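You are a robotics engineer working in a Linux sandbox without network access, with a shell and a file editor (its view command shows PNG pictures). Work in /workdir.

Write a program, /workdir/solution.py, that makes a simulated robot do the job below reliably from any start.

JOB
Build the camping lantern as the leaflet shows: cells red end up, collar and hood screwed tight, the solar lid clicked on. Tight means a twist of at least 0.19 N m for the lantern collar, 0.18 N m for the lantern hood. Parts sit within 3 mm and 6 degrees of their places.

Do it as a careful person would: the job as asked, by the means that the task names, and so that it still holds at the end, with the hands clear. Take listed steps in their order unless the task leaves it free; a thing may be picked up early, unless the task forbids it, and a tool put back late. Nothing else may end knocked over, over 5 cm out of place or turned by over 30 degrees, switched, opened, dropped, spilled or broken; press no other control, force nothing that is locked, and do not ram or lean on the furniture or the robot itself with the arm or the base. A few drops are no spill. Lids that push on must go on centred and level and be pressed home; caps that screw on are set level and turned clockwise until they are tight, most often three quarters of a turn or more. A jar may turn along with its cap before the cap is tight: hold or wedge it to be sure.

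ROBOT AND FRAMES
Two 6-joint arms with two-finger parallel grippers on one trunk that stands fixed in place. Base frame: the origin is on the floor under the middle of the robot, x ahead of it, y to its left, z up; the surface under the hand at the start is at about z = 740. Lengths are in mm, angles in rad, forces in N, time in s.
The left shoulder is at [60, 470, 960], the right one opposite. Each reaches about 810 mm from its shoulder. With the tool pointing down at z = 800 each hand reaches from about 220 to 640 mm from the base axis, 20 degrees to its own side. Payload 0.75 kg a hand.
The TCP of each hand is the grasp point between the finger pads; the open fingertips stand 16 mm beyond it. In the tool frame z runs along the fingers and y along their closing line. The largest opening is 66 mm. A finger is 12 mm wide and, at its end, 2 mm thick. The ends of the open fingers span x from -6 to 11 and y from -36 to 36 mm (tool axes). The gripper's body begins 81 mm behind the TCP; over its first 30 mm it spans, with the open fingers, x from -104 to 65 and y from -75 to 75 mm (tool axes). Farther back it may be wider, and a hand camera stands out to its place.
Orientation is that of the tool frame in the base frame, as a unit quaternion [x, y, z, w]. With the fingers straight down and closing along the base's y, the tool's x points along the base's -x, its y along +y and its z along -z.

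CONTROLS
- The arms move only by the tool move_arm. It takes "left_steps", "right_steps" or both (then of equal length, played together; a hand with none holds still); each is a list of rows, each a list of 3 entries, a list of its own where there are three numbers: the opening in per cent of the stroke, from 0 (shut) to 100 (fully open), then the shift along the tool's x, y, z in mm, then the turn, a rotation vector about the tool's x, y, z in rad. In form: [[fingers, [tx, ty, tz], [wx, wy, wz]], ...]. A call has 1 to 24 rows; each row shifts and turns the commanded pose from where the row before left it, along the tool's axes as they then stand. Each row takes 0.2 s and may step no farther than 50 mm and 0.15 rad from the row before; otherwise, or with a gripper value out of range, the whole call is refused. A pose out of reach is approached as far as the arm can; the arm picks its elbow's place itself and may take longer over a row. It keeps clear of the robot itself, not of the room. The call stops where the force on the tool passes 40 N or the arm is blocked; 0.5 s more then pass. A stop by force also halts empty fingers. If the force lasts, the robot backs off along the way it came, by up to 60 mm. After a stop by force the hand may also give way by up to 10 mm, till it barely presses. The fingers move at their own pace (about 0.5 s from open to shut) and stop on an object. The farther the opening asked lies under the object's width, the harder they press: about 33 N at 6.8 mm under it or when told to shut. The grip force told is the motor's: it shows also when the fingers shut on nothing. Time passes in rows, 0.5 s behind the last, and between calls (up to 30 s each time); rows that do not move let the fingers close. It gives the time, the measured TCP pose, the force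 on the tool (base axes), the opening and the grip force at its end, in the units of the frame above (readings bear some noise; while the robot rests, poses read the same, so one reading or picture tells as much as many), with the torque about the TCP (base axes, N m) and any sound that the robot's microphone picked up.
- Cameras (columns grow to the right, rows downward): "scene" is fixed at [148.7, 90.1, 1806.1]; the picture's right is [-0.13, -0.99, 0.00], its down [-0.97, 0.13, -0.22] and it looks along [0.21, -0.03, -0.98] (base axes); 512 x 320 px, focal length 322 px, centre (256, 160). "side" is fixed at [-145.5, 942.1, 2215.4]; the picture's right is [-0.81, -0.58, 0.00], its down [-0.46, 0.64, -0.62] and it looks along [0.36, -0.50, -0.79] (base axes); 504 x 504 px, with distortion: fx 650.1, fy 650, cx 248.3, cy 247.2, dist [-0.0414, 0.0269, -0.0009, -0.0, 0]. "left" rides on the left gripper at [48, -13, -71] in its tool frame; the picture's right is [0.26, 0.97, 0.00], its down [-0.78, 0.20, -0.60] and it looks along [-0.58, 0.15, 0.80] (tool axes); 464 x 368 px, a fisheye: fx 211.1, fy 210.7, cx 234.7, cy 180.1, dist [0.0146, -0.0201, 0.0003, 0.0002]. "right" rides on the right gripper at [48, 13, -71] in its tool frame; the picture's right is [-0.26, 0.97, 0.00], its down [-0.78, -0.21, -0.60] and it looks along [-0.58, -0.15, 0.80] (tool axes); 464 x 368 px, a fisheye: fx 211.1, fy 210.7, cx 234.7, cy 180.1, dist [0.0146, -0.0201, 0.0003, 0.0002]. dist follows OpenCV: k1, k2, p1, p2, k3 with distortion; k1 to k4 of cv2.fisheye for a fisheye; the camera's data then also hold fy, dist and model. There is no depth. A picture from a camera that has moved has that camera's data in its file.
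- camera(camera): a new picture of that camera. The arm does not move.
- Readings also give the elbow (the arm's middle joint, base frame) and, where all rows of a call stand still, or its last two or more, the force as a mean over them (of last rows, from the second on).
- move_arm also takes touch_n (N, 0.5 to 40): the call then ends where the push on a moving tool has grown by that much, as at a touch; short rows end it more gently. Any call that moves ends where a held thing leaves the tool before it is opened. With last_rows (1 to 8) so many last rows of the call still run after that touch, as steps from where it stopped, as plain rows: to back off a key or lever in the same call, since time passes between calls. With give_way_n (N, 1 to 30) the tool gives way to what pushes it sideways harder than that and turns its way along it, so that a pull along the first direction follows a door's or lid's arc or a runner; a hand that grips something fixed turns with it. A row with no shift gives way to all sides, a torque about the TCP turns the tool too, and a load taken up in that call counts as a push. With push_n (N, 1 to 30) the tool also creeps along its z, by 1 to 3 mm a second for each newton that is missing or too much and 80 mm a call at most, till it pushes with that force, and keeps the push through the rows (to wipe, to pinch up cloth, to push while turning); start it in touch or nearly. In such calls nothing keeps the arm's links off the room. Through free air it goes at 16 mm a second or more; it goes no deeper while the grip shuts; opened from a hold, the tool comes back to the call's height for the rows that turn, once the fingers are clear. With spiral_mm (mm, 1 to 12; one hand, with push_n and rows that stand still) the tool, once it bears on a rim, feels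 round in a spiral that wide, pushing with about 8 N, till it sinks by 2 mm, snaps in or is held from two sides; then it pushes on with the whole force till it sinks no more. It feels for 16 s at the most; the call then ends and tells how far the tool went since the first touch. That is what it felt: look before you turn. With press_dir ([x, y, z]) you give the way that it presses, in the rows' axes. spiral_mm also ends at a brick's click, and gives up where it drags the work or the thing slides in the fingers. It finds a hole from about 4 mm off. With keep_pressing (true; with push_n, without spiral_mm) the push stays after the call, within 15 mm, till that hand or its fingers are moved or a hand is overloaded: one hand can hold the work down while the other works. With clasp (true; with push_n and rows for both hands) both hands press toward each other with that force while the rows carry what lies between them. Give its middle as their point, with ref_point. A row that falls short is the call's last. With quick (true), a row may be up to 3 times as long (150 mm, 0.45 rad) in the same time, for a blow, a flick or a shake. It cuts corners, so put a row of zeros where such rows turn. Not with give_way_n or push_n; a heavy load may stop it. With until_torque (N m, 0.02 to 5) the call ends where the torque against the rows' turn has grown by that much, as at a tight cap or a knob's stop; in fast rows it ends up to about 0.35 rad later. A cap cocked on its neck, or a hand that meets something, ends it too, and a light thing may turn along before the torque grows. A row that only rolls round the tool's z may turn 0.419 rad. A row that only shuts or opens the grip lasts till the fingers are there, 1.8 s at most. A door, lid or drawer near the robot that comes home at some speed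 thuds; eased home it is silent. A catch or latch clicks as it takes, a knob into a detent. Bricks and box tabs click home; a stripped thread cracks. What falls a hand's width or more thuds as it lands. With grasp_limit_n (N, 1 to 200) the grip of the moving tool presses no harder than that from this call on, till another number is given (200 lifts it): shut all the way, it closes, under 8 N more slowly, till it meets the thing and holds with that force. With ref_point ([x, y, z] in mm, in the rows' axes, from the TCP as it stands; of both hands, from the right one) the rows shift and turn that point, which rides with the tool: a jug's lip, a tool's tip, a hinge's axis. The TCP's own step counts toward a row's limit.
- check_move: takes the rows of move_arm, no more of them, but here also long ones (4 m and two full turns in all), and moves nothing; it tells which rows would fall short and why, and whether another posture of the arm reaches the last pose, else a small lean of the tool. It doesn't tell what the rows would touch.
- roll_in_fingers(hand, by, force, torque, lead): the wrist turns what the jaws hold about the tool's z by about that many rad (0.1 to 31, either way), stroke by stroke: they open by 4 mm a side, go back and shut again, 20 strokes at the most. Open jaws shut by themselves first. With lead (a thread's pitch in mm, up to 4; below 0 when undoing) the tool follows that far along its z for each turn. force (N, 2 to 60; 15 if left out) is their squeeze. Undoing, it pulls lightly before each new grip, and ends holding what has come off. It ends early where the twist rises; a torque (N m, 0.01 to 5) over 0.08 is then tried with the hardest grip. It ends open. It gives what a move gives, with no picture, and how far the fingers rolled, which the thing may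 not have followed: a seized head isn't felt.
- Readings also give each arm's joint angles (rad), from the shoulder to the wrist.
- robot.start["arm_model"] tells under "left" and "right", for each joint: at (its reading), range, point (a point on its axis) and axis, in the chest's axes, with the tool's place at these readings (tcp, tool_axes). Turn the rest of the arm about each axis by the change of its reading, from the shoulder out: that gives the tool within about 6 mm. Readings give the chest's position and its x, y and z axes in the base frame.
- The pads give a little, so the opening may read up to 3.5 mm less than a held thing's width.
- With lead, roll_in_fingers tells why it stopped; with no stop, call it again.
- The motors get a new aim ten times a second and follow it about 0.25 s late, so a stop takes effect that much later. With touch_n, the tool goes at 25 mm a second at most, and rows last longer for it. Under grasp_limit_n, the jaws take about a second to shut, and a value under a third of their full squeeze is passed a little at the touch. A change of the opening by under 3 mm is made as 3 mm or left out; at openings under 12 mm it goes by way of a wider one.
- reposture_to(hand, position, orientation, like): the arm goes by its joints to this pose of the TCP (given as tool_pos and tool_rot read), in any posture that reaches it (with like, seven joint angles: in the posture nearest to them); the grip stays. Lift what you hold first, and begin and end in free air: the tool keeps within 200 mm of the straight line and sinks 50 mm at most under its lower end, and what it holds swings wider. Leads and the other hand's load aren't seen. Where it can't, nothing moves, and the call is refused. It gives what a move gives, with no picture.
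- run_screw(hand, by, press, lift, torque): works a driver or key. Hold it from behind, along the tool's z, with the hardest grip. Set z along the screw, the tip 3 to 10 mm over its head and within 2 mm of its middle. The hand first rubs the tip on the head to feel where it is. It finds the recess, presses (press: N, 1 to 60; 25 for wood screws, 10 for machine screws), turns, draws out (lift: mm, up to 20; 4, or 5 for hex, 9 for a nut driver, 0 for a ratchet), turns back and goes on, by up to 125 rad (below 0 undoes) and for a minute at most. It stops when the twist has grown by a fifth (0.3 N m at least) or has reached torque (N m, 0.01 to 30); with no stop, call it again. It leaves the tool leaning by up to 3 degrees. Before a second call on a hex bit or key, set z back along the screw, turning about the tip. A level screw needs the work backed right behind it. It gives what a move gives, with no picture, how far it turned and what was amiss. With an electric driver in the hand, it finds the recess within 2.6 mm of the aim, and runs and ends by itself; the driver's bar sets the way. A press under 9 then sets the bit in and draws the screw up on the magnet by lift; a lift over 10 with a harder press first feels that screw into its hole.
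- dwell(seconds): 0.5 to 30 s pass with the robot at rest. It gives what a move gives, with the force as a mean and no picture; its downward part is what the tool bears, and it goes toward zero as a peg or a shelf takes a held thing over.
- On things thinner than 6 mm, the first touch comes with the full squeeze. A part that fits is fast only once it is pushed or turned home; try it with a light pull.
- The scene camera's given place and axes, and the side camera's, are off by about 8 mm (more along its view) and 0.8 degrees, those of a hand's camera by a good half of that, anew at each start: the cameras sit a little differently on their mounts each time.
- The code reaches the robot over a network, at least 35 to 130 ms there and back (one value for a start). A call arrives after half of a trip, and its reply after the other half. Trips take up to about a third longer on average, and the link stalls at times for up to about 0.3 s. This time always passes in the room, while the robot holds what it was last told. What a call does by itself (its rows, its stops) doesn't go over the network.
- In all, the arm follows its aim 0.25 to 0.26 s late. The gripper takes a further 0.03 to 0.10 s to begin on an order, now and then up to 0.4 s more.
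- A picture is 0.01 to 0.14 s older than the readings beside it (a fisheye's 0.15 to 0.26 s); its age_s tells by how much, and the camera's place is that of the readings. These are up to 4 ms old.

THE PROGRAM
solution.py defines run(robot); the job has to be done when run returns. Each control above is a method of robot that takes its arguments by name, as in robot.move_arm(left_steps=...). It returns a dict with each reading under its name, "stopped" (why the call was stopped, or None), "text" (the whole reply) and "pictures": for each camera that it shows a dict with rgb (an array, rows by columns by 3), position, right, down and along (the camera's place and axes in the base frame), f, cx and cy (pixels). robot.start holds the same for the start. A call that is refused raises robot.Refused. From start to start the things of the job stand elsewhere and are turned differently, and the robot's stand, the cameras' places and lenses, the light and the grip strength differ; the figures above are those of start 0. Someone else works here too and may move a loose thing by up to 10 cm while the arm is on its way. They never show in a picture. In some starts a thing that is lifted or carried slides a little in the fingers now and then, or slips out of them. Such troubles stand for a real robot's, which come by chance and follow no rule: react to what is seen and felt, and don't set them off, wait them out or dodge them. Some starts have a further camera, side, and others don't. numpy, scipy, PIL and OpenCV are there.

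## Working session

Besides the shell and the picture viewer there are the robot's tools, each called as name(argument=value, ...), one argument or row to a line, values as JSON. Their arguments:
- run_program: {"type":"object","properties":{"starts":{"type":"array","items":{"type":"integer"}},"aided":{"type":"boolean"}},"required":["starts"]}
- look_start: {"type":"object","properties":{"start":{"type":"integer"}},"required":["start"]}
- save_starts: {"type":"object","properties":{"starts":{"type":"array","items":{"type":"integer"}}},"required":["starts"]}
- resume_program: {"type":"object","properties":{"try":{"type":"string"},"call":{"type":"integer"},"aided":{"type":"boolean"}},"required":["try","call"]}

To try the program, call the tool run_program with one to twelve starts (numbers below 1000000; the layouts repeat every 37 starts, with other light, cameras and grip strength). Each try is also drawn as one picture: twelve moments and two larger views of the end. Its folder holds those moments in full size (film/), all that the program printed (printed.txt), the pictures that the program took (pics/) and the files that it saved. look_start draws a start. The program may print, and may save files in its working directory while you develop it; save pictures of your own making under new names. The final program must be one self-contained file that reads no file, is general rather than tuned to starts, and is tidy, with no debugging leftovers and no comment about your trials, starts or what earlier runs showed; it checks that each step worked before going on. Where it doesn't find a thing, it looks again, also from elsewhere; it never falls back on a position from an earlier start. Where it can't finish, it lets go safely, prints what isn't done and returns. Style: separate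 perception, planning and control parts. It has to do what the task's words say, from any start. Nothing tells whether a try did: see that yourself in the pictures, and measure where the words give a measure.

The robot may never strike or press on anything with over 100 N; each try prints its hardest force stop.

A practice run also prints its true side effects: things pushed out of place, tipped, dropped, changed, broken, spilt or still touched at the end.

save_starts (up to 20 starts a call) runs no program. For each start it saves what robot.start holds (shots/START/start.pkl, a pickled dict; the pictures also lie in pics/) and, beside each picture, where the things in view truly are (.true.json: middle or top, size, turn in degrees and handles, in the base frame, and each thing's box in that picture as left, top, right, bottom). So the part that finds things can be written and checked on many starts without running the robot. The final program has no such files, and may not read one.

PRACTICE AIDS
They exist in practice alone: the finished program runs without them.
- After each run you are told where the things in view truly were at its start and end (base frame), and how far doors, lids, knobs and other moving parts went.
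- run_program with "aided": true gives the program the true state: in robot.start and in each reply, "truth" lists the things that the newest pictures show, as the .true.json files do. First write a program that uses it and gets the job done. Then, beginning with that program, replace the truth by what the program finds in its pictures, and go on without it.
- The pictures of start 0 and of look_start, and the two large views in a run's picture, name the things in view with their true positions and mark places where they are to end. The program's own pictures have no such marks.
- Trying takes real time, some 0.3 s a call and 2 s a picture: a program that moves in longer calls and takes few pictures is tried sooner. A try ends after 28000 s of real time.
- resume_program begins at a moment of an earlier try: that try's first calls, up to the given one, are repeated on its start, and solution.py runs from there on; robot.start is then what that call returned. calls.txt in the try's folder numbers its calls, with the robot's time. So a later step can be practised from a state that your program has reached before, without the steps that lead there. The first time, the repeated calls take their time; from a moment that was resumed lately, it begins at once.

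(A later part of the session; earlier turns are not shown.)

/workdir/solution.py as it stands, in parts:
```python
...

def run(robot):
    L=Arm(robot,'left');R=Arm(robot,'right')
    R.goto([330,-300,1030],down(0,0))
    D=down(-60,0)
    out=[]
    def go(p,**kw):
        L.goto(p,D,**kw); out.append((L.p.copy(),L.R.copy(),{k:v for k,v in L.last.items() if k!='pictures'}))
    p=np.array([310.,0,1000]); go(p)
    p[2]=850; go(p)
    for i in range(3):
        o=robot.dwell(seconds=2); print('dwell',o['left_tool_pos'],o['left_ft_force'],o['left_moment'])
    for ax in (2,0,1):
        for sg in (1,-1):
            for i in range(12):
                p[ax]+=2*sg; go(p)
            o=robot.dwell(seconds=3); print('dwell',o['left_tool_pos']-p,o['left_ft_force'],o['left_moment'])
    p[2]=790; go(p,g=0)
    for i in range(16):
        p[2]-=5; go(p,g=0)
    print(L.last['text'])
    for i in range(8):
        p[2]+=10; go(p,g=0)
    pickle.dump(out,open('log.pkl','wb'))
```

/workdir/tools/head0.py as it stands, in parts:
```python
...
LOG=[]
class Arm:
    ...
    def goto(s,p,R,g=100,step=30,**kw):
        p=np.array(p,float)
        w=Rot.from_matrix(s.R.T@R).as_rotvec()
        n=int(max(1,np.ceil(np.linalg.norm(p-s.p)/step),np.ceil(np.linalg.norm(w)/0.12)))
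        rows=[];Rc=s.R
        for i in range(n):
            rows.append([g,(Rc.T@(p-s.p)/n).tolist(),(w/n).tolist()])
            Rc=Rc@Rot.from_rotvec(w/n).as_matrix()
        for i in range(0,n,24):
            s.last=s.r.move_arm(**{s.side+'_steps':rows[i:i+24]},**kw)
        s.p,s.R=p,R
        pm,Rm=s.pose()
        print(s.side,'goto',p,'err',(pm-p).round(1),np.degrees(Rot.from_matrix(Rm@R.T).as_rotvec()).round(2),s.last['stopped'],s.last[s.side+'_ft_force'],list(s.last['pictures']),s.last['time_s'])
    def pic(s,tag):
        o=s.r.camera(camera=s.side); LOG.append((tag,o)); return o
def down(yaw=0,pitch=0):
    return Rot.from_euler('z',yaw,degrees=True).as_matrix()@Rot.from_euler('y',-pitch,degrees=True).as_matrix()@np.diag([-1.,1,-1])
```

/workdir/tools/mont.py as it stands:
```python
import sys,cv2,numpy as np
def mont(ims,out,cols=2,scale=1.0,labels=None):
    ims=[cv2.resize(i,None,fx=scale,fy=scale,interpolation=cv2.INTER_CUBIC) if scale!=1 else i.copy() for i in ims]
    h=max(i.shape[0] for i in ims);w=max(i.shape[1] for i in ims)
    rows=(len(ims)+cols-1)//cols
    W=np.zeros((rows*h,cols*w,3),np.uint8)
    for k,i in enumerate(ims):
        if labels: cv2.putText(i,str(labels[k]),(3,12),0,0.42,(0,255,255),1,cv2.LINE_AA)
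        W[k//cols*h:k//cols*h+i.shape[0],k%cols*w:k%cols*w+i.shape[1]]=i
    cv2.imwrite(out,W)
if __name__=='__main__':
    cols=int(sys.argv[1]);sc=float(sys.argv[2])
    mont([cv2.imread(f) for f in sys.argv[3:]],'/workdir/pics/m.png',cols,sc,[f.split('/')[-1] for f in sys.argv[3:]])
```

```bash
cd /workdir; ls runs; cut -c10- runs/004*/printed.txt | head -102 | sed 's/None//; s/\[\]//'
```

```text
003_start0
004_start0
o [ 330. -300. 1030.] err [0.3 2.7 0.3] [ 0.23  0.46 -0.11]  [3.6, 2.0, 0.5]  2.0
 [ 310.    0. 1000.] err [ 0.1  3.  -2.5] [ 0.51 -0.03  0.67]  [-3.6, 6.6, -2.2]  4.4
 [310.   0. 850.] err [ 1.6 -1.6  3.1] [ 0.07 -0.57  0.1 ]  [0.6, 0.2, 0.4]  6.2
1.4, -1.5, 852.0] [-0.6, 0.9, 1.5] [-0.02, 0.01, -0.02]
1.3, -1.4, 851.6] [-0.9, 1.0, 0.9] [0.02, 0.05, -0.02]
1.1, -1.3, 851.1] [-0.9, 0.3, 0.6] [-0.03, 0.0, 0.0]
 [310.   0. 852.] err [ 0.6 -0.6 -1.1] [ 0.44 -0.39  0.1 ]  [-0.8, 0.6, -0.2]  14.9
 [310.   0. 854.] err [ 0.3  0.3 -3.1] [ 0.65 -0.24  0.1 ]  [0.1, 0.8, 0.4]  15.7
 [310.   0. 856.] err [-0.3  1.3 -5.2] [ 0.92 -0.    0.1 ]  [-0.2, 2.5, -0.2]  16.6
 [310.   0. 858.] err [-0.6  2.1 -7. ] [1.24 0.08 0.1 ]  [-1.2, 3.7, -0.9]  17.4
 [310.   0. 860.] err [-0.3  2.  -7.3] [1.34 0.02 0.1 ]  [-2.1, 3.5, -1.3]  18.2
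 [310.   0. 862.] err [-0.8  2.5 -9.1] [1.55 0.16 0.1 ]  [-2.1, 2.6, -1.8]  19.1
 [310.   0. 864.] err [ -0.9   2.9 -10.7] [1.61 0.26 0.1 ]  [-2.5, 2.0, -1.5]  19.9
 [310.   0. 866.] err [ -1.1   3.2 -11.8] [1.82 0.4  0.1 ]  [-1.1, 1.0, -1.7]  20.7
 [310.   0. 868.] err [ -0.6   2.7 -12.1] [1.76 0.3  0.1 ]  [-0.7, 2.1, -1.8]  21.7
 [310.   0. 870.] err [ -1.    3.2 -13.9] [1.98 0.45 0.1 ]  [-0.8, 1.7, -1.4]  22.6
 [310.   0. 872.] err [ -1.1   3.5 -15.5] [1.98 0.45 0.1 ]  [-1.5, 1.4, -1.0]  23.4
 [310.   0. 874.] err [ -1.4   4.4 -16.7] [2.19 0.59 0.25]  [-0.1, -0.1, -2.8]  24.2
1.    3.7 -15.1] [-1.2, -0.8, -2.5] [-0.04, -0.04, 0.04]
 [310.   0. 872.] err [ -0.8   3.2 -12.8] [1.82 0.4  0.25]  [-0.2, -0.7, -1.8]  28.6
 [310.   0. 870.] err [  0.    2.5 -10.6] [1.61 0.26 0.1 ]  [0.7, -2.5, -0.9]  29.5
 [310.   0. 868.] err [ 0.2  1.7 -8.6] [1.39 0.12 0.1 ]  [1.2, -1.1, -1.2]  30.3
 [310.   0. 866.] err [ 0.6  0.7 -6.4] [ 1.18 -0.02  0.1 ]  [2.1, -3.8, -0.1]  31.1
 [310.   0. 864.] err [ 1.1  0.1 -5.3] [ 0.97 -0.16  0.1 ]  [1.8, -3.8, 0.1]  31.9
 [310.   0. 862.] err [ 1.3 -0.3 -3.3] [ 0.81 -0.2   0.1 ]  [1.0, -2.4, 0.1]  32.8
 [310.   0. 860.] err [ 1.4 -0.9 -2. ] [ 0.55 -0.19  0.1 ]  [1.7, -4.3, 0.4]  33.6
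 [310.   0. 858.] err [ 1.6 -1.2 -0.4] [ 0.44 -0.39  0.16]  [1.9, -3.0, 0.0]  34.5
 [310.   0. 856.] err [ 2.  -1.1  0.3] [ 0.34 -0.33  0.16]  [1.3, -1.9, 1.1]  35.4
 [310.   0. 854.] err [ 2.  -1.5  2.3] [ 0.13 -0.47  0.1 ]  [0.2, -1.7, 1.7]  36.2
 [310.   0. 852.] err [ 1.8 -1.5  3.4] [ 0.13 -0.47  0.1 ]  [0.1, -2.0, 1.2]  37.0
 [310.   0. 850.] err [ 2.1 -1.6  4.5] [ 0.07 -0.57  0.1 ]  [-0.6, -0.6, 1.0]  37.8
.1 -1.3  3.4] [0.1, -0.6, 1.1] [0.01, 0.05, 0.03]
 [312.   0. 850.] err [-0.2 -0.5  1.1] [ 0.44 -0.39  0.1 ]  [-2.2, 3.6, 1.0]  42.3
 [314.   0. 850.] err [-2.   0.1  0.7] [ 0.6  -0.34  0.1 ]  [-3.0, 4.7, 0.8]  43.1
 [316.   0. 850.] err [-1.3  1.7 -0.7] [ 0.81 -0.2   0.1 ]  [-2.7, 5.1, 0.8]  43.9
 [318.   0. 850.] err [-1.5  1.2 -0.7] [ 0.81 -0.2   0.1 ]  [-2.8, 6.1, -1.1]  44.7
 [320.   0. 850.] err [-2.3  1.6 -0.4] [ 0.81 -0.2   0.1 ]  [-3.7, 4.9, 0.2]  45.7
 [322.   0. 850.] err [-3.2  0.6 -0.4] [ 0.81 -0.2  -0.  ]  [-3.6, 5.1, 0.4]  46.5
 [324.   0. 850.] err [-2.3 -0.1 -0.2] [ 0.75 -0.3   0.1 ]  [-3.0, 5.7, 0.2]  47.3
 [326.   0. 850.] err [-2.2  0.3 -0.5] [ 0.75 -0.3   0.1 ]  [-3.5, 5.9, 0.3]  48.1
 [328.   0. 850.] err [-3.4 -0.5  0. ] [ 0.81 -0.2  -0.  ]  [-3.9, 5.3, 0.3]  49.0
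 [330.   0. 850.] err [-2.8  0.1 -0.7] [ 0.75 -0.3   0.1 ]  [-3.8, 5.3, -1.1]  49.8
 [332.   0. 850.] err [-2.5  0.2 -0.7] [ 0.75 -0.3   0.1 ]  [-3.4, 6.2, 0.1]  50.6
 [334.   0. 850.] err [-1.8  0.6 -0.7] [ 0.81 -0.2   0.1 ]  [-3.8, 4.7, -0.4]  51.4
.3  0.3 -0.5] [-3.8, 3.7, 0.3] [-0.01, 0.0, 0.0]
 [332.   0. 850.] err [ 1.5 -0.3 -0.3] [ 0.6  -0.34  0.1 ]  [0.1, -0.7, -0.1]  56.0
 [330.   0. 850.] err [ 3.5 -0.4 -0.7] [ 0.6  -0.34  0.1 ]  [1.2, -3.0, 1.4]  56.8
 [328.   0. 850.] err [ 4.6  0.9 -3.7] [ 0.71 -0.15  0.16]  [1.3, -3.7, -0.4]  57.6
 [326.   0. 850.] err [ 4.9  0.9 -4.7] [ 0.71 -0.15 -0.  ]  [2.8, -3.3, -0.1]  58.5
 [324.   0. 850.] err [ 4.7  1.5 -6.8] [ 1.02 -0.06  0.1 ]  [3.5, -4.7, -0.4]  59.3
 [322.   0. 850.] err [ 4.1  1.4 -8.4] [ 1.18 -0.02  0.1 ]  [3.8, -4.8, -0.4]  60.1
 [320.   0. 850.] err [  4.2   2.3 -11.2] [1.39 0.12 0.1 ]  [4.4, -6.6, -1.4]  60.9
 [318.   0. 850.] err [  4.    2.6 -10.4] [1.39 0.12 0.1 ]  [2.9, -6.0, -1.5]  61.8
 [316.   0. 850.] err [  3.5   2.5 -11.1] [1.45 0.22 0.1 ]  [3.3, -5.4, -0.9]  62.6
 [314.   0. 850.] err [  3.8   2.8 -10.5] [1.45 0.22 0.1 ]  [2.8, -6.4, -1.5]  63.4
 [312.   0. 850.] err [  5.    2.9 -10.7] [1.45 0.22 0.1 ]  [3.0, -5.1, -1.0]  64.2
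 [310.   0. 850.] err [  4.6   2.9 -10.5] [1.39 0.12 0.1 ]  [3.2, -6.5, -1.0]  65.1
4.2   3.  -10.2] [3.7, -5.5, -0.5] [0.03, 0.01, -0.06]
 [310.   2. 850.] err [  4.    1.6 -10.5] [ 1.39  0.12 -0.  ]  [3.4, -6.6, -0.8]  69.5
 [310.   4. 850.] err [  3.    1.2 -10.9] [ 1.39  0.12 -0.  ]  [3.8, -6.7, -1.3]  70.3
 [310.   6. 850.] err [  1.9   1.3 -10.7] [ 1.39  0.12 -0.  ]  [3.7, -5.8, -1.3]  71.2
 [310.   8. 850.] err [  0.9   0.9 -10.4] [ 1.39  0.12 -0.  ]  [3.6, -5.3, -0.8]  72.0
 [310.  10. 850.] err [  0.3   0.1 -10.3] [ 1.39  0.12 -0.  ]  [3.6, -6.7, -1.5]  72.8
 [310.  12. 850.] err [-0.5 -0.1 -9.9] [ 1.39  0.12 -0.  ]  [3.6, -6.2, -1.1]  73.6
 [310.  14. 850.] err [-0.6 -0.4 -9.8] [1.39 0.12 0.1 ]  [3.5, -7.0, -1.0]  74.5
 [310.  16. 850.] err [-0.4 -0.9 -9.8] [1.39 0.12 0.1 ]  [3.5, -6.0, -0.8]  75.3
 [310.  18. 850.] err [-0.2 -0.4 -9.8] [1.39 0.12 0.1 ]  [2.8, -6.1, -1.2]  76.1
 [310.  20. 850.] err [ -0.5  -0.6 -10.3] [1.39 0.12 0.1 ]  [2.4, -5.0, -2.2]  76.9
 [310.  22. 850.] err [ -0.6  -1.1 -10.3] [1.39 0.12 0.1 ]  [3.4, -5.4, -1.0]  77.8
 [310.  24. 850.] err [-0.8 -1.1 -9.8] [ 1.39  0.12 -0.  ]  [3.0, -6.4, -1.6]  78.6
.2 -0.2 -9.4] [2.1, -5.5, -0.6] [0.05, 0.02, 0.04]
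 [310.  22. 850.] err [-0.4  2.2 -9.2] [1.55 0.16 0.1 ]  [-0.4, -0.7, -2.8]  83.0
 [310.  20. 850.] err [ 0.4  2.7 -6.7] [1.39 0.12 0.1 ]  [-2.3, 2.8, -0.5]  83.8
 [310.  18. 850.] err [ 0.9  3.8 -5.1] [1.24 0.08 0.1 ]  [-2.4, 3.9, -2.0]  84.7
 [310.  16. 850.] err [ 1.7  4.6 -3. ] [1.08 0.04 0.1 ]  [-2.5, 3.8, -1.4]  85.5
 [310.  14. 850.] err [ 2.8  4.2 -0.8] [ 0.71 -0.15  0.1 ]  [-3.1, 5.0, -0.2]  86.3
 [310.  12. 850.] err [ 3.1  3.7 -0.6] [ 0.71 -0.15  0.1 ]  [-2.5, 5.3, 0.4]  87.2
 [310.  10. 850.] err [ 3.6  3.5 -0.5] [ 0.71 -0.15  0.1 ]  [-3.8, 6.4, 0.8]  88.0
 [310.   8. 850.] err [ 3.9  3.2 -0.2] [ 0.75 -0.3   0.1 ]  [-1.9, 5.4, 0.8]  88.8
 [310.   6. 850.] err [ 3.8  3.2 -0.1] [ 0.75 -0.3   0.1 ]  [-2.3, 5.8, 0.0]  89.7
 [310.   4. 850.] err [ 4.2  3.3 -0.4] [ 0.75 -0.3   0.1 ]  [-2.4, 6.3, -0.3]  90.5
 [310.   2. 850.] err [ 3.8  3.5 -0.4] [ 0.75 -0.3   0.1 ]  [-2.5, 6.0, 0.0]  91.3
 [310.   0. 850.] err [3.  3.5 0.4] [ 0.81 -0.2   0.1 ]  [-3.0, 5.4, -0.2]  92.1
2 2.8 0.6] [-2.1, 4.0, 0.0] [-0.04, -0.01, -0.01]
 [310.   0. 790.] err [ 4.3 -0.2  6.7] [ 0.01 -0.67 -0.1 ]  [0.0, -0.5, 0.5]  96.8
 [310.   0. 785.] err [3.8 0.4 4.9] [ 0.22 -0.53 -0.1 ]  [-0.1, 0.9, 1.7]  97.6
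 [310.   0. 780.] err [ 4.3 -0.7  5.7] [ 0.01 -0.67 -0.16]  [0.6, 0.0, 1.2]  98.4
 [310.   0. 775.] err [ 3.9 -0.1  4.2] [ 0.22 -0.53 -0.1 ]  [-0.7, 1.2, 1.2]  99.2
 [310.   0. 770.] err [ 4.  -0.5  4.2] [ 0.22 -0.53 -0.1 ]  [0.3, 0.1, 0.8]  100.1
 [310.   0. 765.] err [3.7 0.1 3.1] [ 0.38 -0.48 -0.1 ]  [-0.8, 0.8, 1.9]  100.9
 [310.   0. 760.] err [ 4.  -1.1  4.2] [ 0.07 -0.57 -0.  ]  [0.4, 0.7, 1.3]  101.7
 [310.   0. 755.] err [ 4.2 -1.4  4.6] [-0.09 -0.61 -0.  ]  [0.1, -0.6, 0.8]  102.5
 [310.   0. 750.] err [ 4.  -1.3  6.8] [ 0.01 -0.67 -0.1 ]  [0.0, 1.2, 8.5]  103.4
 [310.   0. 745.] err [ 4.  -1.4 11.8] [ 0.01 -0.67 -0.1 ]  [-1.9, 4.9, 13.7]  104.2
 [310.   0. 740.] err [ 4.  -1.4 16.8] [ 0.01 -0.67 -0.1 ]  [-3.3, 8.0, 18.8]  105.0
 [310.   0. 735.] err [ 4.1 -1.5 21.8] [-0.09 -0.61 -0.1 ]  [-8.0, 14.4, 24.7]  105.8
 [310.   0. 730.] err [ 4.1 -1.6 26.8] [-0.09 -0.61 -0.1 ]  [-8.7, 16.7, 29.9]  106.7
 [310.   0. 725.] err [ 2.4 -3.4 31.8] [-0.34 -0.6  -0.16] stopped in row 1 (left hand): the force on the tool passed its limit at 40 N (the readings are from after the stop); the commanded pose is now the measured one [0.5, -1.2, 0.2]  107.7
 [310.   0. 720.] err [ 2.9 -4.  36.7] [-0.56 -0.74 -0.26]  [0.5, 0.3, 4.8]  108.5
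 [310.   0. 715.] err [ 2.9 -4.1 41.7] [-0.56 -0.74 -0.26]  [-2.4, 2.4, 11.2]  109.4
 [310.   0. 710.] err [ 2.9 -4.2 46.7] [-0.56 -0.74 -0.16]  [-4.7, 7.5, 16.6]  110.2
10.2
```

```bash
cd /workdir && python3 -c "import matplotlib" ; cat > tools/kin.py <<'E'
import numpy as np,pickle
from scipy.spatial.transform import Rotation as Rot
IDX=[0,1,3,4,5,6]
def rot(w):
    w=np.asarray(w,float);a=np.linalg.norm(w)
    if a<1e-12: return np.eye(3)
    x,y,z=w/a;K=np.array([[0,-z,y],[z,0,-x],[-y,x,0]])
    return np.eye(3)+np.sin(a)*K+(1-np.cos(a))*K@K
def rv(R): return Rot.from_matrix(R).as_rotvec()
class Kin:
    def __init__(s,start,side):
        m=start['arm_model'][side];c=np.array([0,0,960.])
        s.at=np.array(m['at'])[IDX];s.pt=np.array(m['point'])[IDX]+c
        s.ax=np.array(m['axis'])[IDX];s.ax/=np.linalg.norm(s.ax,axis=1)[:,None]
        s.tcp=np.array(m['tcp'])+c;s.R=Rot.from_matrix(np.array(m['tool_axes']).T).as_matrix()
    def fk(s,q,full=False):
        R=np.eye(3);t=np.zeros(3);A=[];P=[]
        for i in range(6):
            A.append(R@s.ax[i]);P.append(R@s.pt[i]+t)
            Ri=rot(s.ax[i]*(q[i]-s.at[i]));t=t+R@(s.pt[i]-Ri@s.pt[i]);R=R@Ri
        p=R@s.tcp+t
        if full:
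            A=np.array(A);P=np.array(P)
            return p,R@s.R,np.vstack([np.cross(A,p-P).T,A.T]),A,P
        return p,R@s.R
    def ik(s,p,R,q):
        q=np.array(q,float)
        for i in range(20):
            p0,R0,J,_,_=s.fk(q,True)
            q+=np.linalg.solve(J,np.r_[p-p0,rv(R@R0.T)])
        return q
E
cat > tools/plot.py <<'E'
import cv2,numpy as np
COL=[(200,0,0),(0,140,0),(0,0,220),(0,160,200),(200,0,200),(100,100,100),(200,160,0)]
def panel(series,title='',w=600,h=220,dots=False):
    im=np.full((h,w,3),255,np.uint8)
    series=[(np.arange(len(s)),np.asarray(s)) if not isinstance(s,tuple) else (np.asarray(s[0]),np.asarray(s[1])) for s in series]
    x0=min(np.nanmin(s[0]) for s in series);x1=max(np.nanmax(s[0]) for s in series)+1e-9
    y0=min(np.nanmin(s[1]) for s in series);y1=max(np.nanmax(s[1]) for s in series)+1e-9
    f=lambda x,y:np.c_[50+(x-x0)/(x1-x0)*(w-60),h-18-(y-y0)/(y1-y0)*(h-36)].astype(np.int32)
    for y in np.linspace(y0,y1,5):
        p=f(np.array([x0]),np.array([y]))[0];cv2.line(im,(50,int(p[1])),(w-10,int(p[1])),(225,225,225));cv2.putText(im,'%.3g'%y,(1,int(p[1])+3),0,0.36,(0,0,0))
    for x in np.linspace(x0,x1,5):
        p=f(np.array([x]),np.array([y0]))[0];cv2.putText(im,'%.4g'%x,(int(p[0])-22,h-3),0,0.36,(0,0,0))
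    for k,(x,y) in enumerate(series):
        ok=np.isfinite(y);P=f(x[ok],y[ok])
        if not dots: cv2.polylines(im,[P],False,COL[k%7],1,cv2.LINE_AA)
        for p in P: cv2.circle(im,(int(p[0]),int(p[1])),2 if dots else 1,COL[k%7],-1)
    cv2.putText(im,title,(60,12),0,0.45,(0,0,0))
    return im
E
python3 - <<'E'
import sys; sys.path.insert(0,'tools')
from kin import *; from plot import *; from mont import mont
st=pickle.load(open('shots/0/start.pkl','rb'));K=Kin(st,'left')
L=pickle.load(open('runs/004_start0/log.pkl','rb'))[:87]
qc=[];qm=[];e=[];tau=[]
for p,R,o in L:
    q=np.array(o['left_joint angles'])[IDX];qm.append(q);qc.append(K.ik(p,R,q))
    pp,RR,J,_,_=K.fk(q,True)
    e.append(np.r_[pp-o['left_tool_pos'],np.degrees(rv(RR@Rot.from_quat(o['left_tool_rot']).as_matrix().T))])
    tau.append(J.T@np.r_[np.array(o['left_ft_force'])/1000,o['left_moment']])
qc=np.array(qc);qm=np.array(qm);tau=np.array(tau);print(np.mean(e,0),np.std(e,0))
ims=[]
for j in range(6):
    ims+=[panel([qc[2:,j],qm[2:,j]],'q%d'%j,500,170),panel([(qc-qm)[2:,j]*1000],'cmd-meas mrad',500,170),panel([((qc-qm)[2:,j]*1000,tau[2:,j])],'tau',500,170,True)]
mont(ims,'pics/m.png',3)
E
```

```text
[-0.0682983  -0.1078848   0.09697758 -0.02085987  0.00215555 -0.01127365] [0.30857173 0.2727805  0.41519944 0.07361471 0.04972074 0.05819552]Traceback (most recent call last):
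  File "<string>", line 1, in <module>
    import matplotlib
ModuleNotFoundError: No module named 'matplotlib'
```

View /workdir/pics/m.png

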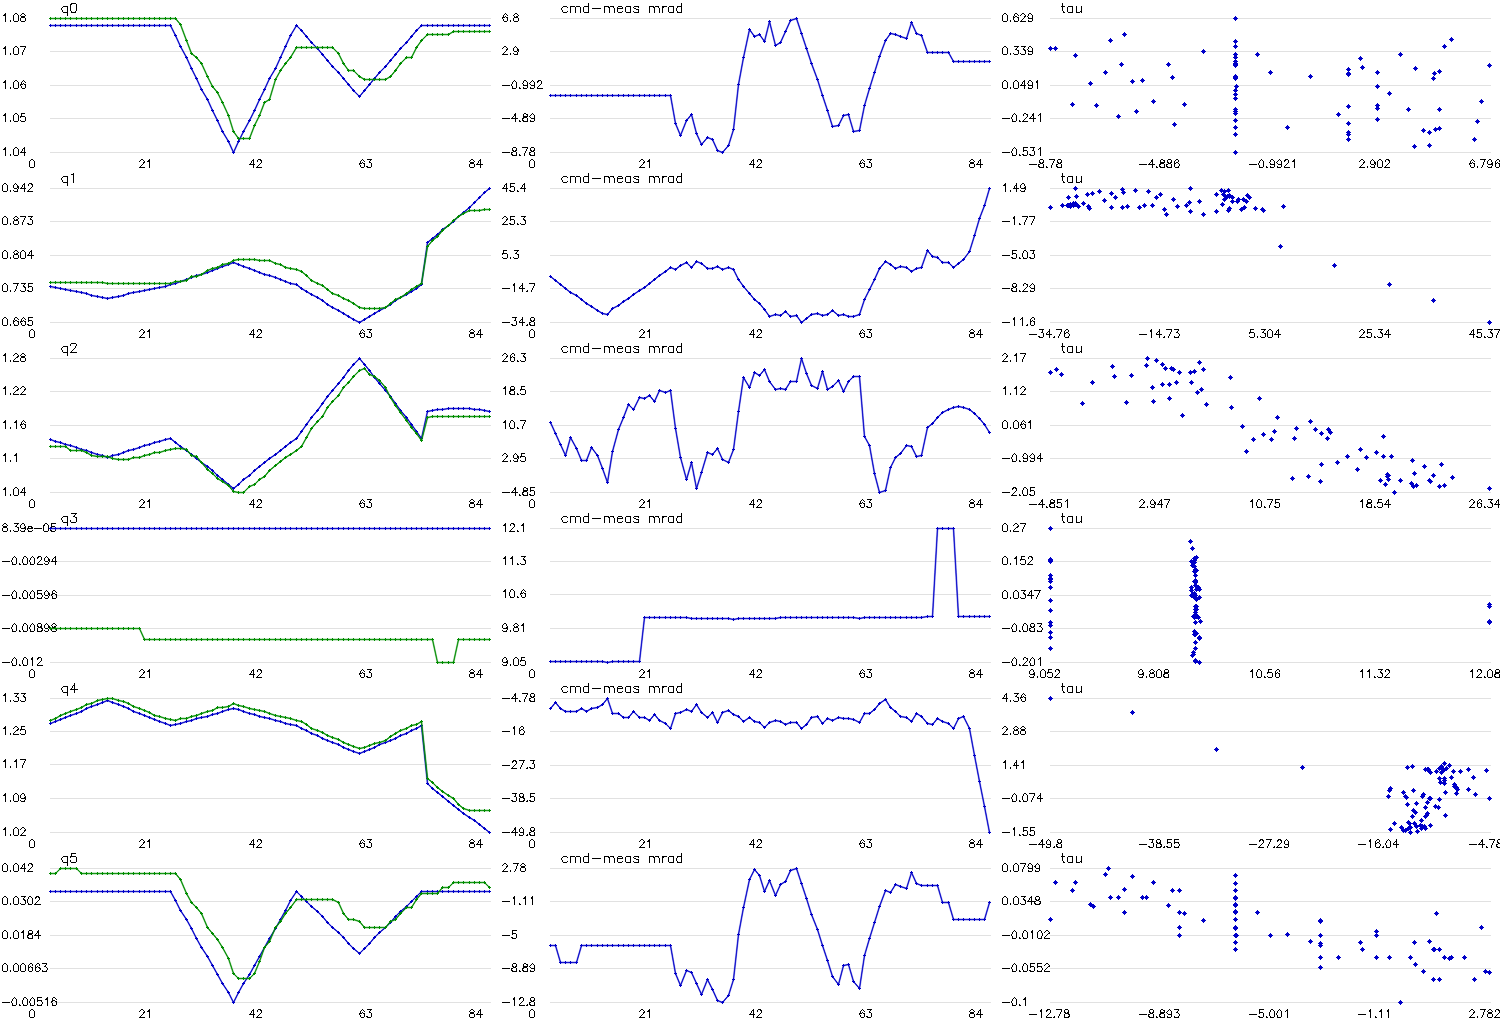

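```bash
cd /workdir
python3 - <<'E'
head=open('tools/head0.py').read().replace("        print(s.side,'goto'","        if s.last['stopped'] or np.linalg.norm(pm-p)>22: print(s.side,'goto'").replace("LOG.append((tag,o))","LOG.append((tag,s.side,o['pictures'][s.side],{k:v for k,v in s.last.items() if k!='pictures'},s.p.copy(),s.R.copy()))")
open('tools/head0.py','w').write(head)
open('solution.py','w').write(head+'''
def run(robot):
    rng=np.random.default_rng(1)
    L=Arm(robot,'left');R=Arm(robot,'right')
    R.goto([300,-400,1050],down(0,0))
    for A,sg in ((L,1),(R,-1)):
        n=0
        while n<45:
            p=np.array([rng.uniform(300,560),sg*rng.uniform(-50,380),rng.uniform(900,1020)])
            az=np.degrees(np.arctan2(p[1]-470*sg,p[0]-60))
            pitch=0 if n<22 else rng.uniform(0,40)
            D=down(az,pitch)@Rot.from_euler('z',rng.uniform(-100,100) if n%2 else 0,degrees=True).as_matrix()
            if n>33: D=Rot.from_rotvec(rng.normal(0,.2,3)).as_matrix()@D
            w=p-200*D[:,2]
            if np.linalg.norm(w-[60,470*sg,960])>585: continue
            n+=1
            A.goto(p,D); A.goto(p,D); A.pic('r')
        if sg==1:
            for p,yaw,pit in [([380,160,830],-50,30),([370,170,800],-50,45),([360,180,790],-50,60),([360,180,900],-50,45),([400,270,830],-40,45),([400,270,805],-40,60),([400,270,900],-40,45),([350,370,830],-20,45),([350,370,900],-20,30)]:
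                A.goto(p,down(yaw,pit));A.goto(p,down(yaw,pit));A.pic('s')
            L.goto([300,400,1050],down(0,0))
        else:
            for p,yaw,pit in [([340,-190,900],50,45),([335,-195,810],50,55),([335,-195,900],50,45),([445,-170,850],45,45),([445,-170,780],45,55),([580,-265,800],20,45),([590,-265,770],20,55),([625,-250,800],20,25),([625,-250,880],20,25),([330,-300,850],35,45),([340,-295,780],35,50),([340,-295,900],35,20)]:
                A.goto(p,down(yaw,pit));A.goto(p,down(yaw,pit));A.pic('s')
    for A,sg in ((L,1),(R,-1)):
        A.goto([450,470*sg,1050],down(0,0))
        A.goto([600,470*sg,1150],down(0,70))
        for g in (100,80,60,40,20,0):
            for i in range(2): A.goto(A.p,A.R,g)
            A.pic('f')
    pickle.dump(LOG,open('log.pkl','wb'))
''')
E
```

```text
(no output)
```

run_program(
  starts=[0,37,74],
)

```text
start 0: the program ran to its end; ended at 402 s after 375 calls; force stops 0; side effects: none; picture: runs/005_start0/film.png
truly, at the start (base frame, mm): lantern foot middle [426.0, 98.0, 760.0], turned 64.0 degrees; lantern cell middle [396.0, 352.0, 769.0], turned -61.0 degrees; lantern cell middle [602.0, 178.0, 765.0], turned -147.0 degrees; lantern cell middle [569.0, 252.0, 765.0], turned 102.0 degrees; lamp tower middle [297.0, 344.0, 760.0], turned -165.0 degrees; lantern globe middle [372.0, -134.0, 770.0], turned -122.0 degrees; mirror cone middle [633.0, -249.0, 749.0], turned 179.0 degrees; lantern collar middle [458.0, 212.0, 793.0], turned -109.0 degrees; lantern hood middle [485.0, -124.0, 749.0], turned 18.0 degrees; solar lid middle [382.0, -266.0, 745.0], turned 106.0 degrees
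truly, at the end (base frame, mm): lantern foot middle [426.0, 98.0, 760.0], turned 64.0 degrees; lantern cell middle [396.0, 352.0, 769.0], turned -61.0 degrees; lantern cell middle [602.0, 178.0, 765.0], turned -147.0 degrees; lantern cell middle [569.0, 252.0, 765.0], turned 102.0 degrees; lamp tower middle [297.0, 344.0, 760.0], turned -165.0 degrees; lantern globe middle [372.0, -134.0, 770.0], turned -122.0 degrees; mirror cone middle [633.0, -249.0, 749.0], turned 179.0 degrees; lantern collar middle [442.0, 262.0, 793.0], turned -109.0 degrees; lantern hood middle [485.0, -124.0, 749.0], turned 18.0 degrees; solar lid middle [382.0, -266.0, 745.0], turned 106.0 degrees; lantern leaflet middle [737.0, 133.0, 873.0], turned -91.0 degrees
truly, parts that move: torch box lid flap turns from 90 (shut) to 0 (open) degrees: -0 at the start, -0 to -0 on the way, -0 at the end; torch box lid turns from 90 (shut) to 0 (open) degrees: 0 at the start, 0 to 0 on the way, 0 at the end
 17.4] [17.98 12.76 -4.16] None [5.0, -3.4, 1.8] [] 378.6
left goto [ 600.  470. 1150.] err [ -15.4 -215.1   17.3] [18.1  12.5  -3.94] None [5.1, -3.2, 1.8] [] 379.7
left goto [ 600.  470. 1150.] err [ -15.4 -215.1   17.3] [18.07 12.5  -4.1 ] None [4.9, -1.8, 1.8] [] 380.5
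left goto [ 600.  470. 1150.] err [ -15.5 -214.9   17.3] [18.07 12.5  -4.1 ] None [3.5, -1.0, 1.3] [] 381.8
left goto [ 600.  470. 1150.] err [ -15.5 -214.9   17.3] [18.07 12.5  -4.1 ] None [3.8, -3.3, 1.3] [] 382.6
left goto [ 600.  470. 1150.] err [ -15.5 -215.5   17.4] [17.98 12.5  -4.16] None [3.3, -4.0, 2.1] [] 383.8
left goto [ 600.  470. 1150.] err [ -15.5 -215.4   17.3] [17.98 12.5  -4.16] None [3.8, -2.4, 1.8] [] 384.6
left goto [ 600.  470. 1150.] err [ -15.7 -214.    17.6] [18.16 12.5  -4.03] None [2.8, -2.3, 1.7] [] 385.7
left goto [ 600.  470. 1150.] err [ -15.7 -213.9   17.6] [18.16 12.5  -4.03] None [1.7, -1.9, 0.7] [] 386.6
right goto [ 450. -470. 1050.] err [ 203.5  187.5 -134.8] [ -2.18 -11.27  11.5 ] None [-4.1, -2.0, -0.5] [] 388.1
right goto [ 600. -470. 1150.] err [ 176.3  217.7 -113.4] [ -2.26 -10.27  11.04] None [-3.5, -2.1, 2.5] [] 391.0
right goto [ 600. -470. 1150.] err [ 176.6  218.  -112.8] [ -2.26 -10.34  11.05] None [-4.7, -1.6, 1.4] [] 391.8
right goto [ 600. -470. 1150.] err [ 176.6  218.  -112.9] [ -2.1  -10.34  11.02] None [-3.3, -1.3, 2.0] [] 392.7
right goto [ 600. -470. 1150.] err [ 177.2  217.9 -111.5] [ -2.58 -10.92  11.1 ] None [-2.3, -0.9, 2.0] [] 393.6
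right goto [ 600. -470. 1150.] err [ 177.2  217.9 -111.5] [ -2.58 -10.92  11.1 ] None [-1.9, -0.6, 1.9] [] 394.4
right goto [ 600. -470. 1150.] err [ 177.5  218.  -110.8] [ -2.58 -11.08  11.1 ] None [-2.0, 0.5, 1.4] [] 395.6
right goto [ 600. -470. 1150.] err [ 177.5  218.  -110.8] [ -2.55 -11.08  11.26] None [-1.4, 0.6, 2.4] [] 396.4
right goto [ 600. -470. 1150.] err [ 177.1  218.3 -112.2] [ -2.33 -10.59  11.14] None [-2.0, 0.2, 2.4] [] 397.6
right goto [ 600. -470. 1150.] err [ 177.1  218.3 -112.2] [ -2.39 -10.67  11.24] None [-0.8, -0.5, 1.9] [] 398.4
right goto [ 600. -470. 1150.] err [ 177.4  218.6 -111.4] [ -2.3  -10.83  11.31] None [-1.2, 0.3, 1.9] [] 399.5
right goto [ 600. -470. 1150.] err [ 177.4  218.6 -111.5] [ -2.3  -10.83  11.31] None [-1.0, 0.3, 0.9] [] 400.4
right goto [ 600. -470. 1150.] err [ 177.6  217.5 -111.2] [ -2.03 -11.01  10.92] None [-3.0, -0.6, 1.7] [] 401.5
right goto [ 600. -470. 1150.] err [ 177.7  217.5 -111.3] [ -2.03 -11.01  10.92] None [-1.8, -0.1, 1.3] [] 402.3

start 37: the program ran to its end; ended at 387 s after 375 calls; force stops 0; side effects: none; picture: runs/005_start37/film.png
truly, at the start (base frame, mm): lantern foot middle [426.0, 98.0, 760.0], turned 64.0 degrees; lantern cell middle [396.0, 352.0, 769.0], turned -61.0 degrees; lantern cell middle [602.0, 178.0, 765.0], turned -147.0 degrees; lantern cell middle [569.0, 252.0, 765.0], turned 102.0 degrees; lamp tower middle [297.0, 344.0, 760.0], turned -165.0 degrees; lantern globe middle [372.0, -134.0, 770.0], turned -122.0 degrees; mirror cone middle [633.0, -249.0, 749.0], turned 179.0 degrees; lantern collar middle [458.0, 212.0, 793.0], turned -109.0 degrees; lantern hood middle [485.0, -124.0, 749.0], turned 18.0 degrees; solar lid middle [382.0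, -266.0, 745.0], turned 106.0 degrees
truly, at the end (base frame, mm): lantern foot middle [426.0, 98.0, 760.0], turned 64.0 degrees; lantern cell middle [396.0, 352.0, 769.0], turned -61.0 degrees; lantern cell middle [602.0, 178.0, 765.0], turned -147.0 degrees; lantern cell middle [569.0, 252.0, 765.0], turned 102.0 degrees; lamp tower middle [297.0, 344.0, 760.0], turned -165.0 degrees; lantern globe middle [372.0, -134.0, 770.0], turned -122.0 degrees; mirror cone middle [633.0, -249.0, 749.0], turned 179.0 degrees; lantern collar middle [458.0, 212.0, 793.0], turned -109.0 degrees; lantern hood middle [485.0, -124.0, 749.0], turned 18.0 degrees; solar lid middle [382.0, -266.0, 745.0], turned 106.0 degrees; lantern leaflet middle [737.0, 133.0, 873.0], turned -91.0 degrees
truly, parts that move: torch box lid flap turns from 90 (shut) to 0 (open) degrees: -0 at the start, -0 to -0 on the way, -0 at the end
70. 1150.] err [ -13.4 -215.4   12.8] [17.63 12.92 -4.27] None [2.6, -2.2, 1.2] [] 364.1
left goto [ 600.  470. 1150.] err [ -13.4 -214.1   13.5] [17.91 12.76 -4.07] None [3.4, -1.4, 1.1] [] 365.2
left goto [ 600.  470. 1150.] err [ -13.4 -214.    13.5] [17.94 12.76 -3.91] None [3.0, -1.0, 0.7] [] 366.0
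left goto [ 600.  470. 1150.] err [ -13.7 -214.4   13.2] [17.74 12.82 -4.04] None [1.8, -1.5, 0.4] [] 367.0
left goto [ 600.  470. 1150.] err [ -13.7 -214.3   13.3] [17.74 12.82 -4.04] None [2.0, -1.1, 0.2] [] 367.8
left goto [ 600.  470. 1150.] err [ -13.3 -214.1   13.9] [17.93 12.66 -3.91] None [4.4, -3.0, 1.7] [] 368.9
left goto [ 600.  470. 1150.] err [ -13.4 -214.1   13.9] [17.93 12.66 -3.91] None [4.6, -2.8, 1.6] [] 369.7
left goto [ 600.  470. 1150.] err [ -13.7 -214.4   13.6] [17.66 12.76 -4.11] None [2.7, -2.6, 0.3] [] 370.7
left goto [ 600.  470. 1150.] err [ -13.7 -214.3   13.6] [17.66 12.76 -4.11] None [2.0, -1.6, -0.2] [] 371.5
right goto [ 450. -470. 1050.] err [ 129.4   82.8 -140.5] [ -0.35 -17.72  -2.42] None [-0.4, -0.9, -2.9] [] 373.4
right goto [ 600. -470. 1150.] err [ 88.   76.4 -87.5] [  0.12 -18.38  -2.58] None [-4.1, -0.9, 0.1] [] 376.2
right goto [ 600. -470. 1150.] err [ 88.5  76.4 -87. ] [ -0.04 -18.54  -2.55] None [-4.0, -0.2, 0.8] [] 377.0
right goto [ 600. -470. 1150.] err [ 88.6  76.3 -86.7] [  0.03 -18.54  -2.65] None [-3.1, -0.7, 1.2] [] 377.8
right goto [ 600. -470. 1150.] err [ 88.8  75.8 -86.9] [  0.26 -18.46  -2.77] None [-3.9, -0.4, -1.6] [] 378.8
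right goto [ 600. -470. 1150.] err [ 88.9  75.8 -86.8] [  0.25 -18.54  -2.77] None [-3.2, 0.2, 0.1] [] 379.6
right goto [ 600. -470. 1150.] err [ 88.8  74.4 -86.5] [  0.36 -18.45  -3.12] None [-2.4, -1.5, 0.0] [] 380.5
right goto [ 600. -470. 1150.] err [ 88.9  74.4 -86.3] [  0.45 -18.45  -3.06] None [-4.1, -0.3, -0.8] [] 381.3
right goto [ 600. -470. 1150.] err [ 89.4  75.4 -84.9] [ -0.09 -18.86  -2.88] None [-1.6, -1.4, 0.6] [] 382.3
right goto [ 600. -470. 1150.] err [ 89.5  75.4 -84.9] [ -0.09 -18.86  -2.88] None [-1.3, 0.4, 1.6] [] 383.1
right goto [ 600. -470. 1150.] err [ 89.4  74.3 -85.8] [  0.49 -18.7   -3.31] None [-4.0, -1.0, -0.4] [] 384.2
right goto [ 600. -470. 1150.] err [ 89.5  74.3 -85.7] [  0.58 -18.7   -3.24] None [-3.5, -0.2, -0.4] [] 384.9
right goto [ 600. -470. 1150.] err [ 89.5  75.3 -85. ] [  0.07 -18.86  -2.9 ] None [-3.6, -0.5, 0.2] [] 386.1
right goto [ 600. -470. 1150.] err [ 89.6  75.5 -84.9] [  0.09 -18.86  -2.74] None [-2.5, -0.4, 0.1] [] 386.9

start 74: the program ran to its end; ended at 409 s after 375 calls; force stops 0; side effects: none; picture: runs/005_start74/film.png
truly, at the start (base frame, mm): lantern foot middle [426.0, 98.0, 760.0], turned 64.0 degrees; lantern cell middle [396.0, 352.0, 769.0], turned -61.0 degrees; lantern cell middle [602.0, 178.0, 765.0], turned -147.0 degrees; lantern cell middle [569.0, 252.0, 765.0], turned 102.0 degrees; lamp tower middle [297.0, 344.0, 760.0], turned -165.0 degrees; lantern globe middle [372.0, -134.0, 770.0], turned -122.0 degrees; mirror cone middle [633.0, -249.0, 749.0], turned 179.0 degrees; lantern collar middle [458.0, 212.0, 793.0], turned -109.0 degrees; lantern hood middle [485.0, -124.0, 749.0], turned 18.0 degrees; solar lid middle [382.0, -266.0, 745.0], turned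 106.0 degrees; lantern leaflet middle [737.0, 133.0, 873.0], turned -91.0 degrees; orange plug middle [501.0, 596.0, 746.0], turned -90.0 degrees
truly, at the end (base frame, mm): lantern foot middle [456.0, 42.0, 760.0], turned 64.0 degrees; lantern cell middle [396.0, 352.0, 769.0], turned -61.0 degrees; lantern cell middle [602.0, 178.0, 765.0], turned -147.0 degrees; lantern cell middle [569.0, 252.0, 765.0], turned 102.0 degrees; lamp tower middle [297.0, 344.0, 760.0], turned -165.0 degrees; lantern globe middle [372.0, -134.0, 770.0], turned -122.0 degrees; mirror cone middle [633.0, -249.0, 749.0], turned 179.0 degrees; lantern collar middle [458.0, 212.0, 793.0], turned -109.0 degrees; lantern hood middle [485.0, -124.0, 749.0], turned 18.0 degrees; solar lid middle [382.0, -266.0, 745.0], turned 106.0 degrees; lantern leaflet middle [737.0, 133.0, 873.0], turned -91.0 degrees
truly, parts that move: torch box lid flap turns from 90 (shut) to 0 (open) degrees: -0 at the start, -0 to -0 on the way, -0 at the end; torch box lid turns from 90 (shut) to 0 (open) degrees: 0 at the start, 0 to 0 on the way, 0 at the end
9] None [4.7, -3.1, 1.9] [] 382.8
left goto [ 600.  470. 1150.] err [ -14.2 -217.5   17.4] [18.14 12.35 -4.19] None [5.1, -2.8, 3.0] [] 383.6
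left goto [ 600.  470. 1150.] err [ -14.8 -217.5   16.2] [18.27 12.34 -4.38] None [4.2, -2.9, 1.9] [] 384.6
left goto [ 600.  470. 1150.] err [ -14.8 -217.4   16.2] [18.27 12.34 -4.38] None [5.0, -3.4, 2.2] [] 385.5
left goto [ 600.  470. 1150.] err [ -14.8 -216.2   16.8] [18.43 12.19 -3.99] None [1.6, -1.5, 0.5] [] 386.6
left goto [ 600.  470. 1150.] err [ -14.9 -216.1   16.9] [18.43 12.19 -3.99] None [2.8, -1.3, 0.3] [] 387.5
left goto [ 600.  470. 1150.] err [ -15.4 -216.1   15.9] [18.33 12.6  -4.06] None [0.2, -1.4, -0.9] [] 388.5
left goto [ 600.  470. 1150.] err [ -15.4 -216.    16.1] [18.33 12.6  -4.06] None [0.9, -1.2, -1.7] [] 389.3
left goto [ 600.  470. 1150.] err [ -15.4 -215.9   16.3] [18.33 12.6  -4.06] None [1.5, -1.3, 0.1] [] 390.5
left goto [ 600.  470. 1150.] err [ -15.5 -216.1   16.5] [18.24 12.45 -4.13] None [1.9, -0.2, 0.0] [] 391.4
right goto [ 450. -470. 1050.] err [173.   96.7 -43.8] [-3.21 -6.54 -1.72] None [-8.0, -1.7, -3.8] [] 393.6
right goto [ 600. -470. 1150.] err [156.9  98.9 -38.8] [-3.77 -4.06 -1.8 ] None [-3.7, -0.7, 0.7] [] 396.5
right goto [ 600. -470. 1150.] err [157.5  99.  -38. ] [-3.84 -4.22 -1.71] None [-3.7, -1.1, 0.7] [] 397.4
right goto [ 600. -470. 1150.] err [157.5  99.  -37.9] [-3.84 -4.22 -1.71] None [-4.1, -2.2, 0.7] [] 398.2
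right goto [ 600. -470. 1150.] err [157.6  99.3 -37.1] [-3.65 -4.54 -1.58] None [-1.9, -1.0, 0.3] [] 399.4
right goto [ 600. -470. 1150.] err [157.7  99.2 -37.2] [-3.65 -4.54 -1.58] None [-1.7, -0.6, 0.7] [] 400.2
right goto [ 600. -470. 1150.] err [157.7  98.3 -37.7] [-3.64 -4.38 -1.99] None [-2.3, -0.8, 0.8] [] 401.4
right goto [ 600. -470. 1150.] err [157.7  98.3 -37.7] [-3.64 -4.38 -1.99] None [-3.0, -0.7, 0.5] [] 402.3
right goto [ 600. -470. 1150.] err [158.2  98.6 -37.5] [-3.84 -4.47 -1.71] None [-0.6, 0.1, 1.0] [] 403.7
right goto [ 600. -470. 1150.] err [158.3  98.6 -37.3] [-3.94 -4.54 -1.78] None [0.0, 0.6, 1.3] [] 404.5
right goto [ 600. -470. 1150.] err [158.3  99.1 -38. ] [-3.36 -4.38 -1.79] None [-2.6, 0.2, -0.1] [] 405.7
right goto [ 600. -470. 1150.] err [158.3  99.  -38. ] [-3.36 -4.38 -1.79] None [-2.9, -0.5, 0.2] [] 406.6
right goto [ 600. -470. 1150.] err [158.9  98.8 -36.3] [-3.74 -4.88 -1.64] None [2.5, 0.8, 1.2] [] 407.8
right goto [ 600. -470. 1150.] err [158.9  98.8 -36.5] [-3.74 -4.88 -1.64] None [1.9, 0.8, 1.5] [] 408.6
```

```bash
cd /workdir; ls runs
```

```text
003_start0
004_start0
005_start0
005_start37
005_start74
```

```bash
cd /workdir && head -3 runs/005_start0/printed.txt | cut -c1-200; python3 - <<'E'
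import sys; sys.path.insert(0,'tools')
from mont import *
d='runs/003_start0/pics/'
ims=[cv2.imread(d+'016_left.png')[66:176,175:285],cv2.imread(d+'016_left.png')[95:220,325:450],cv2.imread(d+'023_left.png')[70:180,185:295],cv2.imread(d+'029_right.png')[115:225,165:275],cv2.imread(d+'025_left.png')[70:180,185:295],cv2.imread(d+'035_right.png')[40:150,165:275]]
mont([cv2.resize(i,(550,550),interpolation=cv2.INTER_NEAREST) for i in ims],'pics/m.png',3)
E
```

```text
left goto [370. 170. 800.] err [  8.9 -11.2  23.8] [ 7.7   6.29 -0.24] None [0.2, -0.7, 0.4] [] 162.6
left goto [370. 170. 800.] err [  8.7 -11.   23.6] [ 7.67  6.59 -0.17] None [1.0, 0.7, 1.1] [] 163.4
left goto [360. 180. 790.] err [ 18.6 -21.   33.4] [19.02 15.76 -0.22] None [0.9, 0.2, 0.1] [] 164.4
```

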